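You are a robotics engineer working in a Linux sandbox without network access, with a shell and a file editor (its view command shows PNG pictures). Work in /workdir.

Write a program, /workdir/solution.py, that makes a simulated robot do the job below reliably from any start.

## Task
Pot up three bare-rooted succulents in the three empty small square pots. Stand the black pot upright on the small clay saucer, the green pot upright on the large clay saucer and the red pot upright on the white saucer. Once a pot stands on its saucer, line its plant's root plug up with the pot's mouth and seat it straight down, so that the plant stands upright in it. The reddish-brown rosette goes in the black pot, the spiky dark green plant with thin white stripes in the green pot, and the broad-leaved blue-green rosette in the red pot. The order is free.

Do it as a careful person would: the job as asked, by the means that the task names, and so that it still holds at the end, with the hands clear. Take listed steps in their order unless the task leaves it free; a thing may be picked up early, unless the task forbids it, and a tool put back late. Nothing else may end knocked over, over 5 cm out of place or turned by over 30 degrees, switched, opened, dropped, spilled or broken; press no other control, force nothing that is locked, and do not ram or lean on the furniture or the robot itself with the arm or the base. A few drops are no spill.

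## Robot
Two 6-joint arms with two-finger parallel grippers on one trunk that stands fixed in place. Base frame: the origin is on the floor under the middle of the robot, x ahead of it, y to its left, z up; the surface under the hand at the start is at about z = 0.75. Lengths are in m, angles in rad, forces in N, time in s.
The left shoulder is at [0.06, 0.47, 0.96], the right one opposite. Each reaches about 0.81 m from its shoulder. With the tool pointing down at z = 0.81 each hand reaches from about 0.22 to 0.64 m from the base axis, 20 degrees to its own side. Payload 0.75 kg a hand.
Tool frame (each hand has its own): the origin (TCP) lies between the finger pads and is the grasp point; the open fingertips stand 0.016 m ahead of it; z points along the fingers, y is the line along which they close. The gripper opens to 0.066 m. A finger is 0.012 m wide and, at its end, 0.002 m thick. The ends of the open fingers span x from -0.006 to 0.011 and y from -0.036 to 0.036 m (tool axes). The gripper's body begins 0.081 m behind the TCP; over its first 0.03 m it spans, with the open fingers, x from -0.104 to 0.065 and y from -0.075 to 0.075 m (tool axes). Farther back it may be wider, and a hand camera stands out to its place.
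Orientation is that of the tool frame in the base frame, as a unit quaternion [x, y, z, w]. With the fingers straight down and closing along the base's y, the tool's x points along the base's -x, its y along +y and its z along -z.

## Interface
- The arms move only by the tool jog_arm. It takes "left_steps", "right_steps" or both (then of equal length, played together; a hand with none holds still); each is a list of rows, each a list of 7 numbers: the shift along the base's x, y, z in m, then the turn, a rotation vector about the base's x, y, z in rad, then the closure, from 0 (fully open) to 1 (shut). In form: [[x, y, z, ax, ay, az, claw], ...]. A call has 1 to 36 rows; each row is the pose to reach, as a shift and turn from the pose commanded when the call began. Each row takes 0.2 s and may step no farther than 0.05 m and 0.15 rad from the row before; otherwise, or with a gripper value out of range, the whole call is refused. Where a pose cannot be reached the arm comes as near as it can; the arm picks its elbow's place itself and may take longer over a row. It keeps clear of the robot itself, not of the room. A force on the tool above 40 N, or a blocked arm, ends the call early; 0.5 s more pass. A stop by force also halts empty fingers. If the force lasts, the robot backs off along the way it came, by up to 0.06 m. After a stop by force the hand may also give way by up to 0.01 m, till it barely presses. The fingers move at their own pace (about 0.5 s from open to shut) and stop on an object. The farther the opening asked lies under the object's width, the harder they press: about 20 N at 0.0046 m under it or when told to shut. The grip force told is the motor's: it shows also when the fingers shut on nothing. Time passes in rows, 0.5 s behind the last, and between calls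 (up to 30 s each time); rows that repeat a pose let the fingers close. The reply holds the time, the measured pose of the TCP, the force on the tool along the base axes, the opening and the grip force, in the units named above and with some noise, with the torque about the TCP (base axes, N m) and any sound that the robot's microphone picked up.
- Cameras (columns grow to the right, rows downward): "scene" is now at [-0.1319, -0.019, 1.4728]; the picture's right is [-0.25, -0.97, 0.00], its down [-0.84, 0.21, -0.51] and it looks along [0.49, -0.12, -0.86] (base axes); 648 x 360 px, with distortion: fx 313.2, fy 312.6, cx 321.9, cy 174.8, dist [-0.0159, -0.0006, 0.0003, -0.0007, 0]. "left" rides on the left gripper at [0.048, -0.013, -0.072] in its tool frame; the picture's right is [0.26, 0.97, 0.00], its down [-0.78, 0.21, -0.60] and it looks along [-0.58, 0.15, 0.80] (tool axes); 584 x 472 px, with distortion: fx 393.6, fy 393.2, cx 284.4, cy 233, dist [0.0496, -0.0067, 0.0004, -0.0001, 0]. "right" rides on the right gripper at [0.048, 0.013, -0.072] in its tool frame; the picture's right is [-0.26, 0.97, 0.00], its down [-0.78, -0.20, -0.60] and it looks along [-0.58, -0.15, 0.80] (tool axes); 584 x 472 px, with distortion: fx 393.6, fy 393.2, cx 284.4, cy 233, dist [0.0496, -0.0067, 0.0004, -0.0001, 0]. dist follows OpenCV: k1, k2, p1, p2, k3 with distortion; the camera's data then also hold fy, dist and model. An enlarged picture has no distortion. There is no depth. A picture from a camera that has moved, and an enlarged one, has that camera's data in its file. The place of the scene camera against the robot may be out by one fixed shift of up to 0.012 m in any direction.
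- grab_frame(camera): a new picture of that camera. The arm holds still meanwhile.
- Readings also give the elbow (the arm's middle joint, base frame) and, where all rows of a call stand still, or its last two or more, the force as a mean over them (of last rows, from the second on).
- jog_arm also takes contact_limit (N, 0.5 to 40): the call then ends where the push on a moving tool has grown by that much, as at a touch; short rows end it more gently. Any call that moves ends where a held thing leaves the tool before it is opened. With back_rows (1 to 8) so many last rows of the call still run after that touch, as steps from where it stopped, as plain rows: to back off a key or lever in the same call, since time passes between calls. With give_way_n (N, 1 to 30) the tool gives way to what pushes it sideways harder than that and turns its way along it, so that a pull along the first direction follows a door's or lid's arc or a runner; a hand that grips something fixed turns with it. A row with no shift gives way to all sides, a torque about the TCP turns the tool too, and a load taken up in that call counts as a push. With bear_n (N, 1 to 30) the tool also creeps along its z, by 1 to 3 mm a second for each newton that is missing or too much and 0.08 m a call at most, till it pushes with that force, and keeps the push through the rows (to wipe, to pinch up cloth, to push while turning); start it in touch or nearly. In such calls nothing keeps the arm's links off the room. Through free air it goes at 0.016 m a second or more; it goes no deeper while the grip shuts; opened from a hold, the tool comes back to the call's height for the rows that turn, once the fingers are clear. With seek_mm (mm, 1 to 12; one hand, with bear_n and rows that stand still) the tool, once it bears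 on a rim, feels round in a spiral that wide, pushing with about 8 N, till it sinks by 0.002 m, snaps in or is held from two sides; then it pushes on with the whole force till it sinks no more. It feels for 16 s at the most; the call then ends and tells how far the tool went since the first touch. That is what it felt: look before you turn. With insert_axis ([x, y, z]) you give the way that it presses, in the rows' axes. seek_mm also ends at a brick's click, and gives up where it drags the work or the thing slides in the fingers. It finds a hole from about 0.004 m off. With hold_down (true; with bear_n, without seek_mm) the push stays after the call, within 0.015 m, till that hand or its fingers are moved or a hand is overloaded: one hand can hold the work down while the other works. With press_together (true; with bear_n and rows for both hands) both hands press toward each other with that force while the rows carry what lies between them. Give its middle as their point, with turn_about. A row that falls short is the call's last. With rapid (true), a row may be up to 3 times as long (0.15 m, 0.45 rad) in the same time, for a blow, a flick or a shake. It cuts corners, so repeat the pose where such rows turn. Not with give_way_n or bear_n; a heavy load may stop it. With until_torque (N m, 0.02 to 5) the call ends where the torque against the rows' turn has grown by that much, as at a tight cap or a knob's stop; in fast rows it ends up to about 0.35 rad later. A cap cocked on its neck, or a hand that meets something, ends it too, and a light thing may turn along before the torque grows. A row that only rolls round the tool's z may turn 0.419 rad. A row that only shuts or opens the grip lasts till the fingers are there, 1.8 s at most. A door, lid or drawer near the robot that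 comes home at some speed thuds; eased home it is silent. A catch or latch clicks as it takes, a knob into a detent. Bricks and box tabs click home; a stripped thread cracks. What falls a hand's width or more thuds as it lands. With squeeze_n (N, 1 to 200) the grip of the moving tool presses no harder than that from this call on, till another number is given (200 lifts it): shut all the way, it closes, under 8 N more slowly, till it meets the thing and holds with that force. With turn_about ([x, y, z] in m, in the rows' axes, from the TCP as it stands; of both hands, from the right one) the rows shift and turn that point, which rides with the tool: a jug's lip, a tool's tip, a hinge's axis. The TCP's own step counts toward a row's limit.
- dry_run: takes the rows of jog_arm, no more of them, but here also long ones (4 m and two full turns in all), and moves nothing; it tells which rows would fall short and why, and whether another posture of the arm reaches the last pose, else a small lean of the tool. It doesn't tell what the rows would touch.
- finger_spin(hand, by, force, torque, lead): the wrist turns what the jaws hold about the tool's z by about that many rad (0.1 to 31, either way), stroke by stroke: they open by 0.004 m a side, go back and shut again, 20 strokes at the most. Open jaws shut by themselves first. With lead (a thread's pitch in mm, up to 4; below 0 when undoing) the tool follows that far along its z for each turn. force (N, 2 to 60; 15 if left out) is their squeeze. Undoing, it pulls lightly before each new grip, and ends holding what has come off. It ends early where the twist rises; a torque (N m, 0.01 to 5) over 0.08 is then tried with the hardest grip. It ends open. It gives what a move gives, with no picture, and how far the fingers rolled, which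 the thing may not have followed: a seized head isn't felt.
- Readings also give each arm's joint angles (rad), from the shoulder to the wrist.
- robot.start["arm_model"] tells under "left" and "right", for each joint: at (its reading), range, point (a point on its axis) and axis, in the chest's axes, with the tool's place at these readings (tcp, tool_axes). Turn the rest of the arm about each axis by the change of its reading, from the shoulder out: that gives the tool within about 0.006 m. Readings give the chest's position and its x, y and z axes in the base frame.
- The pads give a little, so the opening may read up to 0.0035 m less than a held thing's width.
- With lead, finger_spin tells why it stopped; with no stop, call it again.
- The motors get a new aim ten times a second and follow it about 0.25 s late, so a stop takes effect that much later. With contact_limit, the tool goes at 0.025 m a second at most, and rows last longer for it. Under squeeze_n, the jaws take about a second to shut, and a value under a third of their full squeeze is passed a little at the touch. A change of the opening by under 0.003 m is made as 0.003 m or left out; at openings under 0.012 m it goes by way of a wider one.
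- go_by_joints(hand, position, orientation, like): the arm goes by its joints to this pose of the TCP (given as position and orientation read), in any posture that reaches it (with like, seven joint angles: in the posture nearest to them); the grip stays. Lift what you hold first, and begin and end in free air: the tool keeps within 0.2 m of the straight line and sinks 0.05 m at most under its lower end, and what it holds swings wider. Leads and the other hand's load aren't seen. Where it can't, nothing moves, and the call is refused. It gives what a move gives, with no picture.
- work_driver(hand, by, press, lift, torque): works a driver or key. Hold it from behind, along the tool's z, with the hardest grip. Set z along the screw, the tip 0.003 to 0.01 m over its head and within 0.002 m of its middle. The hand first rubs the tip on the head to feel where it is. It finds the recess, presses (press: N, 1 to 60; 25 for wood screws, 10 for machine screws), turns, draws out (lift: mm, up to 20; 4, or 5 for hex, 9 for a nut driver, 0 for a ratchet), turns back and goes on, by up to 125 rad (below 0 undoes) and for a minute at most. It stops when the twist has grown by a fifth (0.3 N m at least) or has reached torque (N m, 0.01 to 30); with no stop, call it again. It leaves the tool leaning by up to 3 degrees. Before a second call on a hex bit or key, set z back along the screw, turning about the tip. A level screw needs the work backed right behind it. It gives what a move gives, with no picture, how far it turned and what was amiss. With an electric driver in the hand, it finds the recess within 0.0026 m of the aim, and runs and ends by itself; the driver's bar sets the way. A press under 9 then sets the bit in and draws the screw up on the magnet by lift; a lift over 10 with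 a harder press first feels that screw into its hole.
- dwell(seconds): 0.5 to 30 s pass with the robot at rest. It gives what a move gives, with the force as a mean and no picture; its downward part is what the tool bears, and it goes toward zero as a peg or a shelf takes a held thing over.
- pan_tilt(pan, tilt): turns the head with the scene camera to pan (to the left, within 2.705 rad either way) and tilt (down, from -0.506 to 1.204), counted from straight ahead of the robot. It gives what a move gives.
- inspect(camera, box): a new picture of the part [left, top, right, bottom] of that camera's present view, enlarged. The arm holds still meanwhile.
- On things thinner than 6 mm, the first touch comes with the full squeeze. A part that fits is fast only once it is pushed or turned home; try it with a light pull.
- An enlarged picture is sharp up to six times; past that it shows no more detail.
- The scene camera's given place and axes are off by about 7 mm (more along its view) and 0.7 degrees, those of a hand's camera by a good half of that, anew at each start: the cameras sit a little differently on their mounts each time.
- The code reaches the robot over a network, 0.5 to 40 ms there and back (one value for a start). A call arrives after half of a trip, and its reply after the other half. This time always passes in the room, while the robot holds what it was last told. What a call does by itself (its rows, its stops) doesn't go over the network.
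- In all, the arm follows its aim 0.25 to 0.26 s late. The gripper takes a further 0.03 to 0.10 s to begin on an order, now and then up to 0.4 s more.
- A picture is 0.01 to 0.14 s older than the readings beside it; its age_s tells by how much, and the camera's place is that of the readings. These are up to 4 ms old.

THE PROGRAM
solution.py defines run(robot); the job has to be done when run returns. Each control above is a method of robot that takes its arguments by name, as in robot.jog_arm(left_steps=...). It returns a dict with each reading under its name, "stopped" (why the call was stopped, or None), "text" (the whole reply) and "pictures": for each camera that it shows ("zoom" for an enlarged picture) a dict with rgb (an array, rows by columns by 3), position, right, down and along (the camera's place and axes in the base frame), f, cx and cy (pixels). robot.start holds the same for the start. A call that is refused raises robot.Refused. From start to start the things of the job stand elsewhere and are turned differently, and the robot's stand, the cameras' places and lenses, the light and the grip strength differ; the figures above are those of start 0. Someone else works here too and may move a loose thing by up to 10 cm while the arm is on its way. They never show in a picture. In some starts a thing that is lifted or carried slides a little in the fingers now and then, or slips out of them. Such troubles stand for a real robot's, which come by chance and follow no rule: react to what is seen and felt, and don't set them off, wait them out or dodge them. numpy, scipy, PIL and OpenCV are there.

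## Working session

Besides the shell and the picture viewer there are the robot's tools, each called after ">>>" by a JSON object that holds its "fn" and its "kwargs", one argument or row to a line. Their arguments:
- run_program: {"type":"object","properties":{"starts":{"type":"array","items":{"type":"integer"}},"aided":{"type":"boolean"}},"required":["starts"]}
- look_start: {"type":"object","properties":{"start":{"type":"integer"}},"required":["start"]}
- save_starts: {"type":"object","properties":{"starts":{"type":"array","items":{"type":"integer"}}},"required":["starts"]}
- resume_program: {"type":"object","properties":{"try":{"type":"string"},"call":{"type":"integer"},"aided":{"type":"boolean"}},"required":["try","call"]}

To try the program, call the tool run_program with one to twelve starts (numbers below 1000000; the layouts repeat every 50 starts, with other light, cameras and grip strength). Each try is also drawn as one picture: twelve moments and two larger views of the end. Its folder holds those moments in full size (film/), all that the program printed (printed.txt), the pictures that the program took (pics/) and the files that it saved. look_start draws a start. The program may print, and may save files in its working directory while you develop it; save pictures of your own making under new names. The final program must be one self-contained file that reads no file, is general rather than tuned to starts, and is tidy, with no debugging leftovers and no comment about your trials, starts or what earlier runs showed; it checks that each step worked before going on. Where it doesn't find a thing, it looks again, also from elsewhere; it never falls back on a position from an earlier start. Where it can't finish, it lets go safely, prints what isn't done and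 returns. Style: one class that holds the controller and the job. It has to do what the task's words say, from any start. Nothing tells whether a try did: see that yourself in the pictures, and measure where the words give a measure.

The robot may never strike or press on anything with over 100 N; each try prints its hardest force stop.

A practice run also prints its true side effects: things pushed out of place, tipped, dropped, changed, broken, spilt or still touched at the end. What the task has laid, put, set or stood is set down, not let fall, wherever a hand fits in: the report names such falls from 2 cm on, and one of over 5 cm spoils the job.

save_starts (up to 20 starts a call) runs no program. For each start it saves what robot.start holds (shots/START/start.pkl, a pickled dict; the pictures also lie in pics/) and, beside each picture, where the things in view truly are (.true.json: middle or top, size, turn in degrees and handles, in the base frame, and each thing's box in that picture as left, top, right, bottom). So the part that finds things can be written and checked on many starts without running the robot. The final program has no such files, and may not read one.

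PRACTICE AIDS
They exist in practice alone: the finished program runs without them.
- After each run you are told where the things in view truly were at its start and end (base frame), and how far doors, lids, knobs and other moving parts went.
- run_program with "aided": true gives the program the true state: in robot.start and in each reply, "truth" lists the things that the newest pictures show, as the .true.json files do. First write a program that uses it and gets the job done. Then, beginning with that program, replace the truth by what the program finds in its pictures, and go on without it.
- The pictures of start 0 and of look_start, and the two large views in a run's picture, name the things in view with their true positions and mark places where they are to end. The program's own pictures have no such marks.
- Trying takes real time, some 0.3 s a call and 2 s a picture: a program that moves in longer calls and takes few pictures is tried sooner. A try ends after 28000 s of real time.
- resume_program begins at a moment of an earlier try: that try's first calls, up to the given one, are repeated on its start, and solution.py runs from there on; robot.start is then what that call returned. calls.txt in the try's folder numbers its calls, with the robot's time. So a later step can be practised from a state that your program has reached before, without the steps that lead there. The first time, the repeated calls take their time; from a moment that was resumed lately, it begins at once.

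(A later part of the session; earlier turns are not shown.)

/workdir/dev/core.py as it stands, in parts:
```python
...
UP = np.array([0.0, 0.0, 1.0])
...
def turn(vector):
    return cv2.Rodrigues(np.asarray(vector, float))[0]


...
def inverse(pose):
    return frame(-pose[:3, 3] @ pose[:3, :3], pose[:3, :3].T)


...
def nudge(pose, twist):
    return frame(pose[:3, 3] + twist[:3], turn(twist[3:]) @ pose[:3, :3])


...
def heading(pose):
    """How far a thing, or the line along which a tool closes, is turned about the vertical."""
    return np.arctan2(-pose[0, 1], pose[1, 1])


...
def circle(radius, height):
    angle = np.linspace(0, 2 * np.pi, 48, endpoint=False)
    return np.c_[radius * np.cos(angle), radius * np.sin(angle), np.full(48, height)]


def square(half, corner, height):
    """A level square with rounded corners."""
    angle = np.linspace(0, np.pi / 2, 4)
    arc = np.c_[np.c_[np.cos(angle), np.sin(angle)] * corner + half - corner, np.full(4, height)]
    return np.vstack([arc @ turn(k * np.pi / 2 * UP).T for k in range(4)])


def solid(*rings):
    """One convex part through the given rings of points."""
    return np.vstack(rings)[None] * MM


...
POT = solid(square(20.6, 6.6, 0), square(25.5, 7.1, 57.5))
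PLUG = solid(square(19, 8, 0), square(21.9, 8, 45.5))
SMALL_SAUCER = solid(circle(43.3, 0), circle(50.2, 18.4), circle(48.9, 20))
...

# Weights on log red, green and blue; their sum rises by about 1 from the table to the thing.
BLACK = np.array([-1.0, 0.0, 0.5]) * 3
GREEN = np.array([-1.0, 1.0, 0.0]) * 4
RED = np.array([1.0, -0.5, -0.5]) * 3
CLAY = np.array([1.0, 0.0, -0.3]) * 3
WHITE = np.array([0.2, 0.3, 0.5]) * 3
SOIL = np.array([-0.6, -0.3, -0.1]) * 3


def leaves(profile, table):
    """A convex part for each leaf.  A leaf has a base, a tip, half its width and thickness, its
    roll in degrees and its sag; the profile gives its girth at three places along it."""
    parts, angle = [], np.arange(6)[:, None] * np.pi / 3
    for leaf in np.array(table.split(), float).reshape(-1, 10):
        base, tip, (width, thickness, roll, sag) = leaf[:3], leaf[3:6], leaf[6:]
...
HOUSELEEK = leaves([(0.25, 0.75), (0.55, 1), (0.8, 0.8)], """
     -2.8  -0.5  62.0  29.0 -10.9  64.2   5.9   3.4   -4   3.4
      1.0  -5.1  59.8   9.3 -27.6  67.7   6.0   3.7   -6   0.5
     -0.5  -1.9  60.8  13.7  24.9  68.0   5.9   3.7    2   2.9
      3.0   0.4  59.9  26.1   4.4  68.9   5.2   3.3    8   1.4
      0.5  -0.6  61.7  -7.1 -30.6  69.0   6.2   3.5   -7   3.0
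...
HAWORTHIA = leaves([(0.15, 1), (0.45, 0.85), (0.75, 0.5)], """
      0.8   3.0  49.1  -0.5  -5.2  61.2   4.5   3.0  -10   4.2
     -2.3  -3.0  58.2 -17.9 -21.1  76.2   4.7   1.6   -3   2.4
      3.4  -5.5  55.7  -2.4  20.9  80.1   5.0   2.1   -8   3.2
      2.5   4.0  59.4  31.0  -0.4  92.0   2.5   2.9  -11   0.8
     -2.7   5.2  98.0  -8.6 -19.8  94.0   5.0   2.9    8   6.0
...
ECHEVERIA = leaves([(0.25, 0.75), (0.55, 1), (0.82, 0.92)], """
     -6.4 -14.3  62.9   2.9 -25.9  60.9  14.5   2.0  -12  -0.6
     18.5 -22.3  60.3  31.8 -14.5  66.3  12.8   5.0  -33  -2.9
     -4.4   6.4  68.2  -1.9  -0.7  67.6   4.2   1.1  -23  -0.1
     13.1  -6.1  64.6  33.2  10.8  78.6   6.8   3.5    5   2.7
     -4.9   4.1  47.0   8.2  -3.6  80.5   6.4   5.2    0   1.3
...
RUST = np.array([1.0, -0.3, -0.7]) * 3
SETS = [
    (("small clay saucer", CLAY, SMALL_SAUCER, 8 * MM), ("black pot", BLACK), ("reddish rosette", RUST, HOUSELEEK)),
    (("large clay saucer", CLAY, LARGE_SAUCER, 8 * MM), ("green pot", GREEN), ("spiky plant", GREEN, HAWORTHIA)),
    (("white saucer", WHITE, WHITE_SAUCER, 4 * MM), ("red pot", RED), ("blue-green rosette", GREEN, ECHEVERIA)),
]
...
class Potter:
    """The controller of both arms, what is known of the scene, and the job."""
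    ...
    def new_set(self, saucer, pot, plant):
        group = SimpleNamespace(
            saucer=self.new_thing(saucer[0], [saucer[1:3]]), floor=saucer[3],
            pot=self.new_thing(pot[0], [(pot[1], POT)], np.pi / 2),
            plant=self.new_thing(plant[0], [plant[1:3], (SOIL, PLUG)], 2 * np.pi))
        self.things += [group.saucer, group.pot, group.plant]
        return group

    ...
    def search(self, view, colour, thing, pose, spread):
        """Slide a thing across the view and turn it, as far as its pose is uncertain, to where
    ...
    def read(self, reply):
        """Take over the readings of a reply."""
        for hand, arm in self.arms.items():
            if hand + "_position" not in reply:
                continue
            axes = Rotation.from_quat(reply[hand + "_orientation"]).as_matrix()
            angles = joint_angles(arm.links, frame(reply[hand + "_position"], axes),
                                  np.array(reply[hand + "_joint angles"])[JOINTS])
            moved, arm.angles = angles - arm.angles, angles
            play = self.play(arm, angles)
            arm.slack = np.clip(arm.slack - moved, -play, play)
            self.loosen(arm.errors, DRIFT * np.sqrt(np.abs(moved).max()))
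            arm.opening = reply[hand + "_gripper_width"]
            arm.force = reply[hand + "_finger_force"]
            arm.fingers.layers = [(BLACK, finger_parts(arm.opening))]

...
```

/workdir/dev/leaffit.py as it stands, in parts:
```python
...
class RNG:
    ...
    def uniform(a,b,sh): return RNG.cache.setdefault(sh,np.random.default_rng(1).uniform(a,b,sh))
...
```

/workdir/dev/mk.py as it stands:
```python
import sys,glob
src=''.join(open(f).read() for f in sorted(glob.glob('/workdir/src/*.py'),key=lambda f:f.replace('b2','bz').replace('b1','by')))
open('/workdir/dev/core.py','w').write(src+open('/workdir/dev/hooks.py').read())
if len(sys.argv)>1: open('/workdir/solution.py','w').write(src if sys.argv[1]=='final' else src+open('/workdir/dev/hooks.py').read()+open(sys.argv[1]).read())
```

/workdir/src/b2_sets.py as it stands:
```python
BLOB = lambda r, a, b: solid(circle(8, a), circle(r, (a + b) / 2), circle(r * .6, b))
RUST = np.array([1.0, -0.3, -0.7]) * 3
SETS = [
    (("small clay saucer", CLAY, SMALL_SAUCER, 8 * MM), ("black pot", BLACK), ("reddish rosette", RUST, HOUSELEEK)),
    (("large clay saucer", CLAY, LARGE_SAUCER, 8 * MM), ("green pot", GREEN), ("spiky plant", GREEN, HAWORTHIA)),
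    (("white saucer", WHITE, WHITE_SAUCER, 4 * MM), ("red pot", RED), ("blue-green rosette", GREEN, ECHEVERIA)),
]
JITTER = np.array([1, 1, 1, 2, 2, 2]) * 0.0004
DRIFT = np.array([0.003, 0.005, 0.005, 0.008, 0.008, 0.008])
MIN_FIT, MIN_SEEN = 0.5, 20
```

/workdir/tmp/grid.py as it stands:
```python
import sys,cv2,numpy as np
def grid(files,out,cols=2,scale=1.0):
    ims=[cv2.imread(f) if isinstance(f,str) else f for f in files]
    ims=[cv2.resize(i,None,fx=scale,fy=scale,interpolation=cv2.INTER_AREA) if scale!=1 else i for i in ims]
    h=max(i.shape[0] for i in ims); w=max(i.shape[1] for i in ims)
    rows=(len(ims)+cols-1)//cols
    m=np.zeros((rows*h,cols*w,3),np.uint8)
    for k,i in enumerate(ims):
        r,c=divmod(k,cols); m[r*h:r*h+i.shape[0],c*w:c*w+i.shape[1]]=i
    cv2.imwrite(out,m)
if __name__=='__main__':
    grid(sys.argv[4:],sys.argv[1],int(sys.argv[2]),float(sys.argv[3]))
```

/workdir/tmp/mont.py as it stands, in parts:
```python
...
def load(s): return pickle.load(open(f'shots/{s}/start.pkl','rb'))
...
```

View /workdir/runs/013_start3/fingers.png

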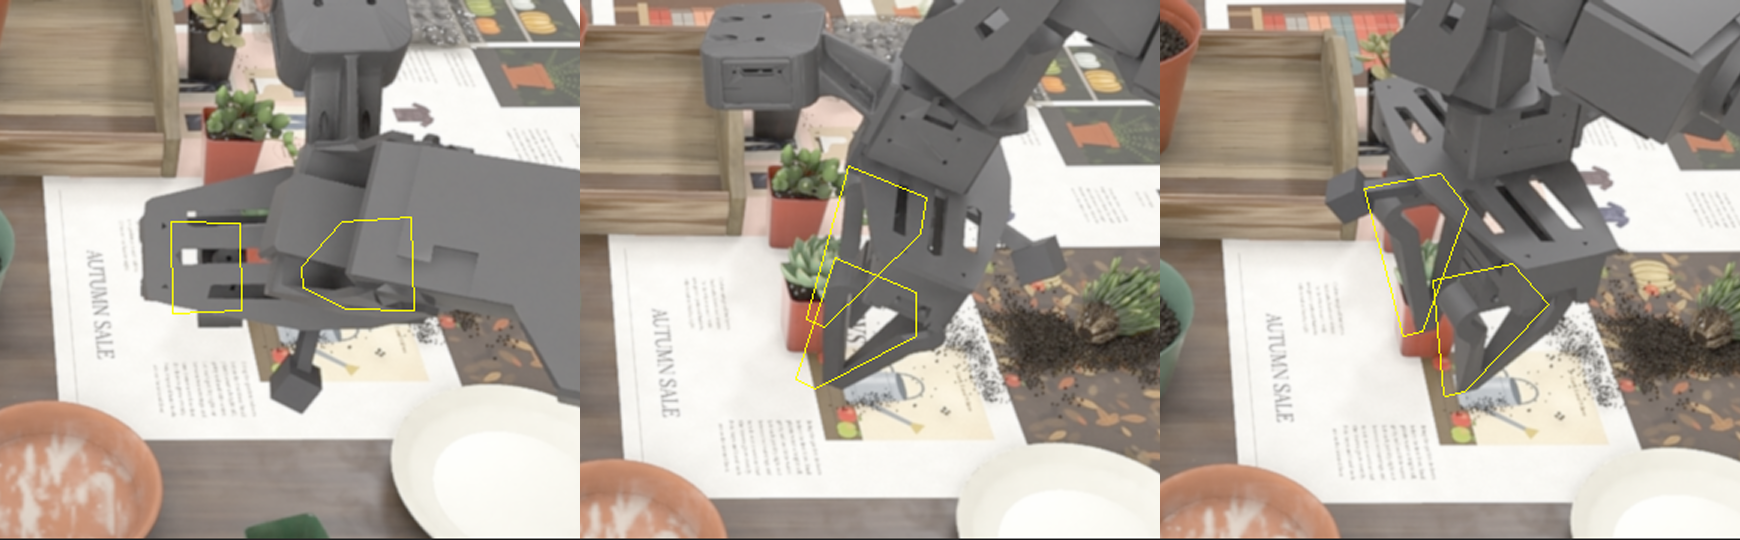

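```bash
cd /workdir && for r in 005_start0 007_start0 007_start5 008_start3 009_start3; do echo $r; ls runs/$r/pics | grep png | tr '\n' ' '; echo; done; cat dev/e3.py dev/e4.py dev/e5.py | head -70; cat runs/007_start0/printed.txt | head -30
```

```text
005_start0
000_left.png 000_right.png 000_scene.png 003_right.png 005_right.png 008_right.png 009_scene.png 012_right.png 014_right.png 016_right.png 017_scene.png 020_right.png 022_right.png 024_right.png 025_scene.png 028_right.png 030_right.png 034_left.png 036_left.png 038_left.png 039_scene.png 042_left.png 044_left.png 046_left.png 047_scene.png 050_left.png 052_left.png 054_left.png 055_scene.png 
007_start0
000_left.png 000_right.png 000_scene.png 
007_start5
000_left.png 000_right.png 000_scene.png 
008_start3
000_left.png 000_right.png 000_scene.png 003_left.png 006_scene.png 007_zoom.png 009_zoom.png 010_left.png 
009_start3
000_left.png 000_right.png 000_scene.png 005_scene.png 008_left.png 014_left.png 016_left.png 017_zoom.png 019_left.png 025_scene.png 028_left.png 033_left.png 035_left.png 036_zoom.png 038_left.png 044_scene.png 048_left.png 053_left.png 056_left.png 057_zoom.png 059_left.png 064_scene.png 067_left.png 071_left.png 074_left.png 075_zoom.png 077_left.png 082_scene.png 087_right.png 091_right.png 094_right.png 095_zoom.png 097_right.png 102_scene.png 104_right.png 110_right.png 112_right.png 113_zoom.png 115_right.png 120_scene.png 
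def run(robot):
    d = Dev(robot); out = []
    rng = np.random.default_rng(1)
    for h, sg in (('right', 1), ('left', -1)):
        def rec(tag): out.append((h, tag, d.cmd[h], {k: v for k, v in d.last.items() if k not in ('pictures','truth','text')}))
        for c in ([0.32, -0.35*sg, 0.93], [0.47, -0.05*sg, 0.93]):
            d.goto(h, c, tool_R(0.4*sg)); rec('big')
            d.upd(robot.dwell(seconds=1)); rec('dwell')
            d.upd(robot.dwell(seconds=4)); rec('dwell')
            for i in range(14):
                s = rng.choice([0.003, 0.008, 0.02])
                d.goto(h, d.cmd[h][0]*.6 + .4*np.array(c) + rng.normal(0, s, 3)*[1,1,1.5], Rot.from_rotvec(rng.normal(0, s*2, 3)).as_matrix() @ tool_R(0.4*sg), hold=1); rec('small')
        d.goto(h, [0.33, -0.44*sg, 1.03], tool_R(0.1*sg))
    pickle.dump((robot.start, out), open('lag.pkl', 'wb'))
def run(robot):
    d = Dev(robot)
    d.goto('left', [0.36, 0.12, 0.95], tool_R(-np.pi/2, 0.9))
    d.goto('right', [0.36, -0.16, 0.92], tool_R(0.0))
    d.grab('left', 'side')
    d.upd(robot.pan_tilt(pan=-0.2, tilt=0.8))
    cam = d.grab('scene')
    c = proj(cam, [0.36, -0.16, 0.98]); d.zoom('scene', [c[0]-108, c[1]-60, c[0]+108, c[1]+60], 'rear')
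    d.goto('right', [0.36, -0.16, 0.92], tool_R(np.pi/2))
    d.zoom('scene', [c[0]-108, c[1]-60, c[0]+108, c[1]+60], 'side')
    d.grab('left', 'front')
    r = robot.dry_run(right_steps=[[0.2,0.2,-0.1,0,0,0,0]]); print(r['text'], list(r))
    d.save()
def run(robot):
    d = Ctl(robot); d.mount = {h: np.array(MOUNT[3, h]) for h in ('left', 'right')}
    for h, sg in (('left', -1), ('right', 1)): d.go(h, np.array([0.33, -0.44*sg, 1.03]), tool_R(0.1*sg), tries=1)
    d.upd(robot.pan_tilt(pan=0.0, tilt=0.93)); sc = d.grab('scene')
    for h, n in (('left', 'red houseleek'), ('left', 'zebra haworthia'), ('right', 'blue echeveria')):
        for k in range(2):
            t = d.truth[n]; c = plug(t); sg = 1 if h == 'right' else -1
            az = np.arctan2(c[1]+.47*sg, c[0]-.06); y0 = np.radians(t['yaw']) + k*np.pi/2; yaw = az*.5 + (y0-az*.5+np.pi/2) % np.pi - np.pi/2
            R = tool_R(yaw, 0.15); print('==', n, k, np.degrees(yaw), t)
            d.go(h, c+[0, 0, .15], R, tries=1); d.look(h, n); d.go(h, c+[0, 0, .135], R); 
            d.go(h, c+[0, 0, .036+.016], R, speed=.012, tries=1); d.grab(h, 'down')
            u = proj(sc, c+[0, 0, .06]); box = [u[0]-54, u[1]-30, u[0]+54, u[1]+30]
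            print(d.truth[n])
            d.grip(h, 1, n=8, squeeze_n=6); d.grab(h, 'shut'); d.zoom('scene', box, 'shut'); print(d.truth[n])
            d.go(h, c+[0, 0, .07], R, speed=.012, tries=1); d.grab(h, 'up'); print(d.truth[n], d.last[h+'_gripper_width'])
            d.go(h, c+[0, 0, .052], R, speed=.012, tries=1); d.grip(h, 0); d.go(h, c+[0, 0, .16], R, speed=.012, tries=1); d.grab('scene'); print(d.truth[n])
        d.go(h, np.array([0.33, -0.44*sg, 1.03]), tool_R(0.1*sg), tries=1)
    d.save(); pickle.dump(d.moves, open('moves.pkl', 'wb'))
```

```bash
cd /workdir && P=runs/009_start3/pics; python3 tmp/grid.py tmp/g.png 3 0.8 $P/008_left.png $P/019_left.png $P/017_zoom.png $P/067_left.png $P/077_left.png $P/075_zoom.png $P/087_right.png $P/094_right.png $P/095_zoom.png
```

```text
(no output)
```

View /workdir/tmp/g.png

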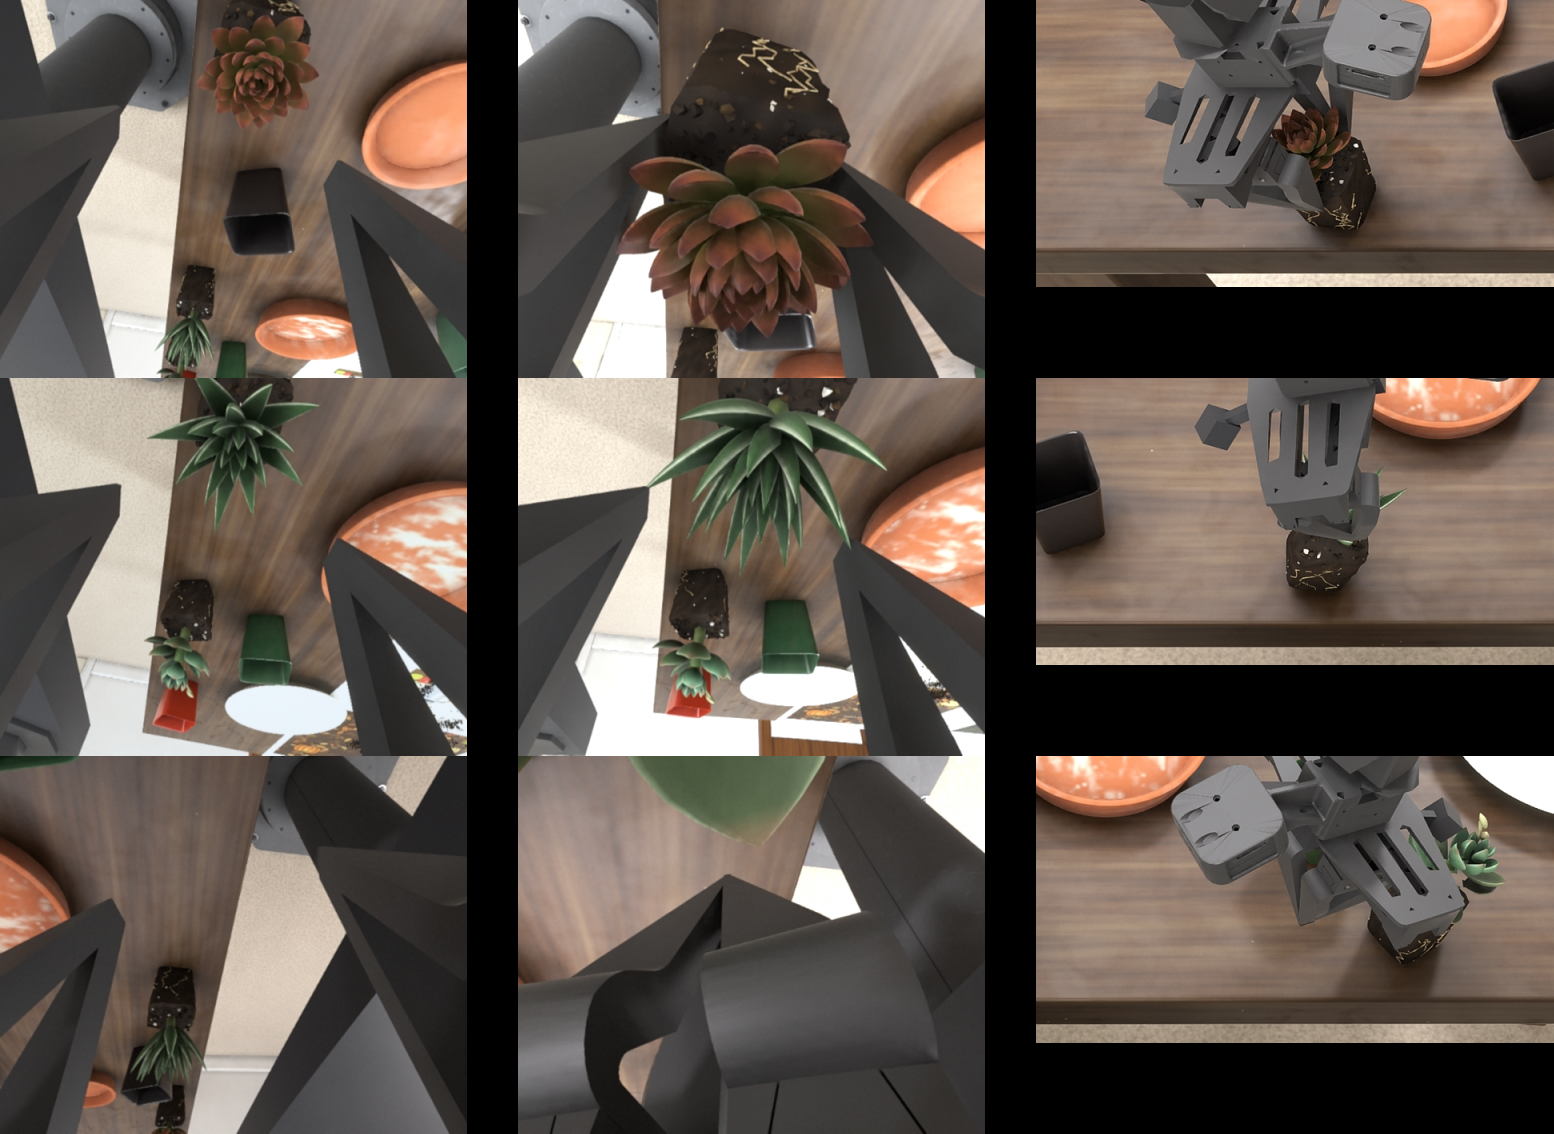

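```bash
cd /workdir && cat > tmp/t9.py <<'E'
import sys; sys.path[:0]=['dev','tmp']
from core import *
from grid import grid
rng=np.random.default_rng(0)
def cloud(parts):
    w=rng.dirichlet(np.full(parts.shape[1],.08),300); return np.concatenate([(w@parts).reshape(-1,3),parts.reshape(-1,3)])*1e3
ims=[]
for name,parts in (('hous',HOUSELEEK),('haw',HAWORTHIA),('ech',ECHEVERIA)):
    P=cloud(parts)
    for k in range(4):
        # tool heading k*90 in the plant frame; forward = +u
        Q=P@turn(k*np.pi/2*UP); im=np.full((300,360,3),255,np.uint8); f=lambda u,z:(int(180+u*3),int(300-(z-20)*3))
        for q in Q[np.abs(Q[:,1])>21]:
            a=abs(q[1]); c=(200,200,200) if a<24 else ((0,170,0) if q[1]>0 else (220,100,0)) if a<30 else (0,0,255); cv2.circle(im,f(q[0],q[2]),1,c,-1)
        cv2.rectangle(im,f(-22,45.5),f(22,20),(0,0,0))
        for p in (0,.45):
            W=np.array([[5,0],[-5,0],[-19,71],[19,71]]); W=W@np.array([[np.cos(p),np.sin(p)],[-np.sin(p),np.cos(p)]])+[0,37]
            cv2.polylines(im,[np.int32([f(*w) for w in W])],True,(150,0,150))
        cv2.putText(im,f'{name} side {k}',(3,12),0,.45,(0,0,0)); ims.append(im)
grid(ims,'tmp/g.png',4,1)
E
python3 tmp/t9.py
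```

```text
(no output)
```

View /workdir/tmp/g.png

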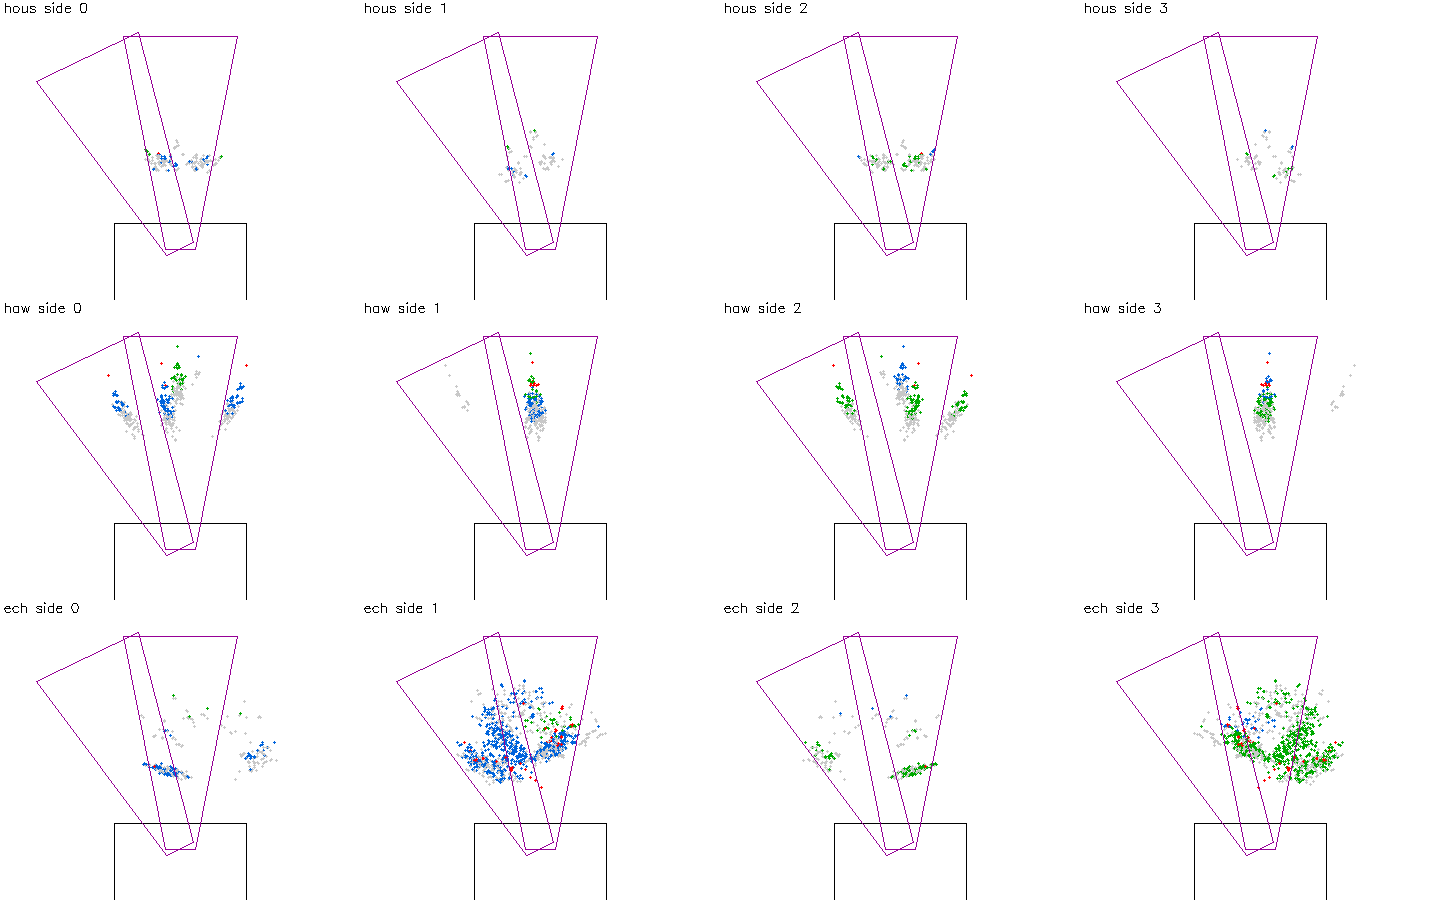

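```bash
cd /workdir && python3 - <<'E'
import re
s=open('src/b_shapes.py').read()
s=s[:s.index('# Weights on log')]+'''# Weights on log red, green and blue; their sum rises by about 1 from the table to the thing.
BLACK = np.array([-6.5, -3.5, 7.5])
GREEN = np.array([-4.0, 6.3, -1.8])
RED = np.array([3.0, -2.8, 0.5])
CLAY = np.array([4.0, -3.7, 1.3])
WHITE = np.array([0.3, 0.8, 0.7])
RUST = np.array([6.0, -1.0, -4.5])
LEAF = np.array([-4.5, 5.2, 0.5])
SOIL = np.array([-9.0, 4.5, 2.0])
GREY = np.array([-1.6, -4.5, 4.8])
SHADE = np.array([-1.3, -0.4, -0.2])


'''
s=s.replace('PLUG = solid(','MOUTH = solid(square(24.3, 6, 57.5))\nPLUG = solid(')
open('src/b_shapes.py','w').write(s)
s=open('src/b2_sets.py').read()
s=s[s.index('SETS = ['):].replace('GREEN, HAW','LEAF, HAW').replace('GREEN, ECH','LEAF, ECH')
open('src/b2_sets.py','w').write(s)
s=open('src/d_class.py').read()
s=s.replace('[(BLACK, finger_parts','[(GREY, finger_parts').replace('[(pot[1], POT)]','[(SHADE, MOUTH), (pot[1], POT)]')
open('src/d_class.py','w').write(s)
E
python3 dev/mk.py; cat > tmp/t10.py <<'E'
import sys,time; sys.path[:0]=['dev','tmp']
from core import *
C=pickle.load(open('dev/crops.pkl','rb')); rng=np.random.default_rng(0)
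for (n,V),(tint,parts) in zip(C.items(),[s[2][1:3] for s in SETS]):
    assert n==[s[2][0] for s in SETS if s[2][2] is parts][0]
    th=SimpleNamespace(layers=[(tint,parts),(SOIL,PLUG)],hidden_below=-1,period=2*np.pi); res=[]; t0=time.time()
    for v in V[::2]:
        if v.sd>.003 or np.isnan(v.colour[60:180,60:180]).mean()>.3: continue
        T=nudge(v.T,np.r_[rng.normal(0,.002,2),0,v.T[:3,2]*rng.uniform(-3,3)])
        P=Potter.search(None,v,v.colour,th,T,np.diag([.003**2]*3+[9]*3)); d=inverse(v.T)@P; e=inverse(v.T)[:3,3]-[0,0,.054]
        res.append((v.hand,np.degrees(np.arcsin(e[2]/np.linalg.norm(e))),np.linalg.norm(e),np.degrees(heading(d))))
    res=np.array(res); bad=np.abs(res[:,3])>12
    print(n,len(res),'scene',(res[:,0]==0).sum(),'bad',bad.sum(),round((time.time()-t0)/len(res),2)); print(np.round(res[bad]*[1,1,100,1]).astype(int).tolist())
E
python3 tmp/t10.py
```

```text
reddish rosette 26 scene 8 bad 1 0.14
[[1, 49, 16, -87]]
spiky plant 42 scene 5 bad 2 0.18
[[1, 34, 18, -98], [1, 49, 16, 76]]
blue-green rosette 40 scene 6 bad 0 0.14
[]
```

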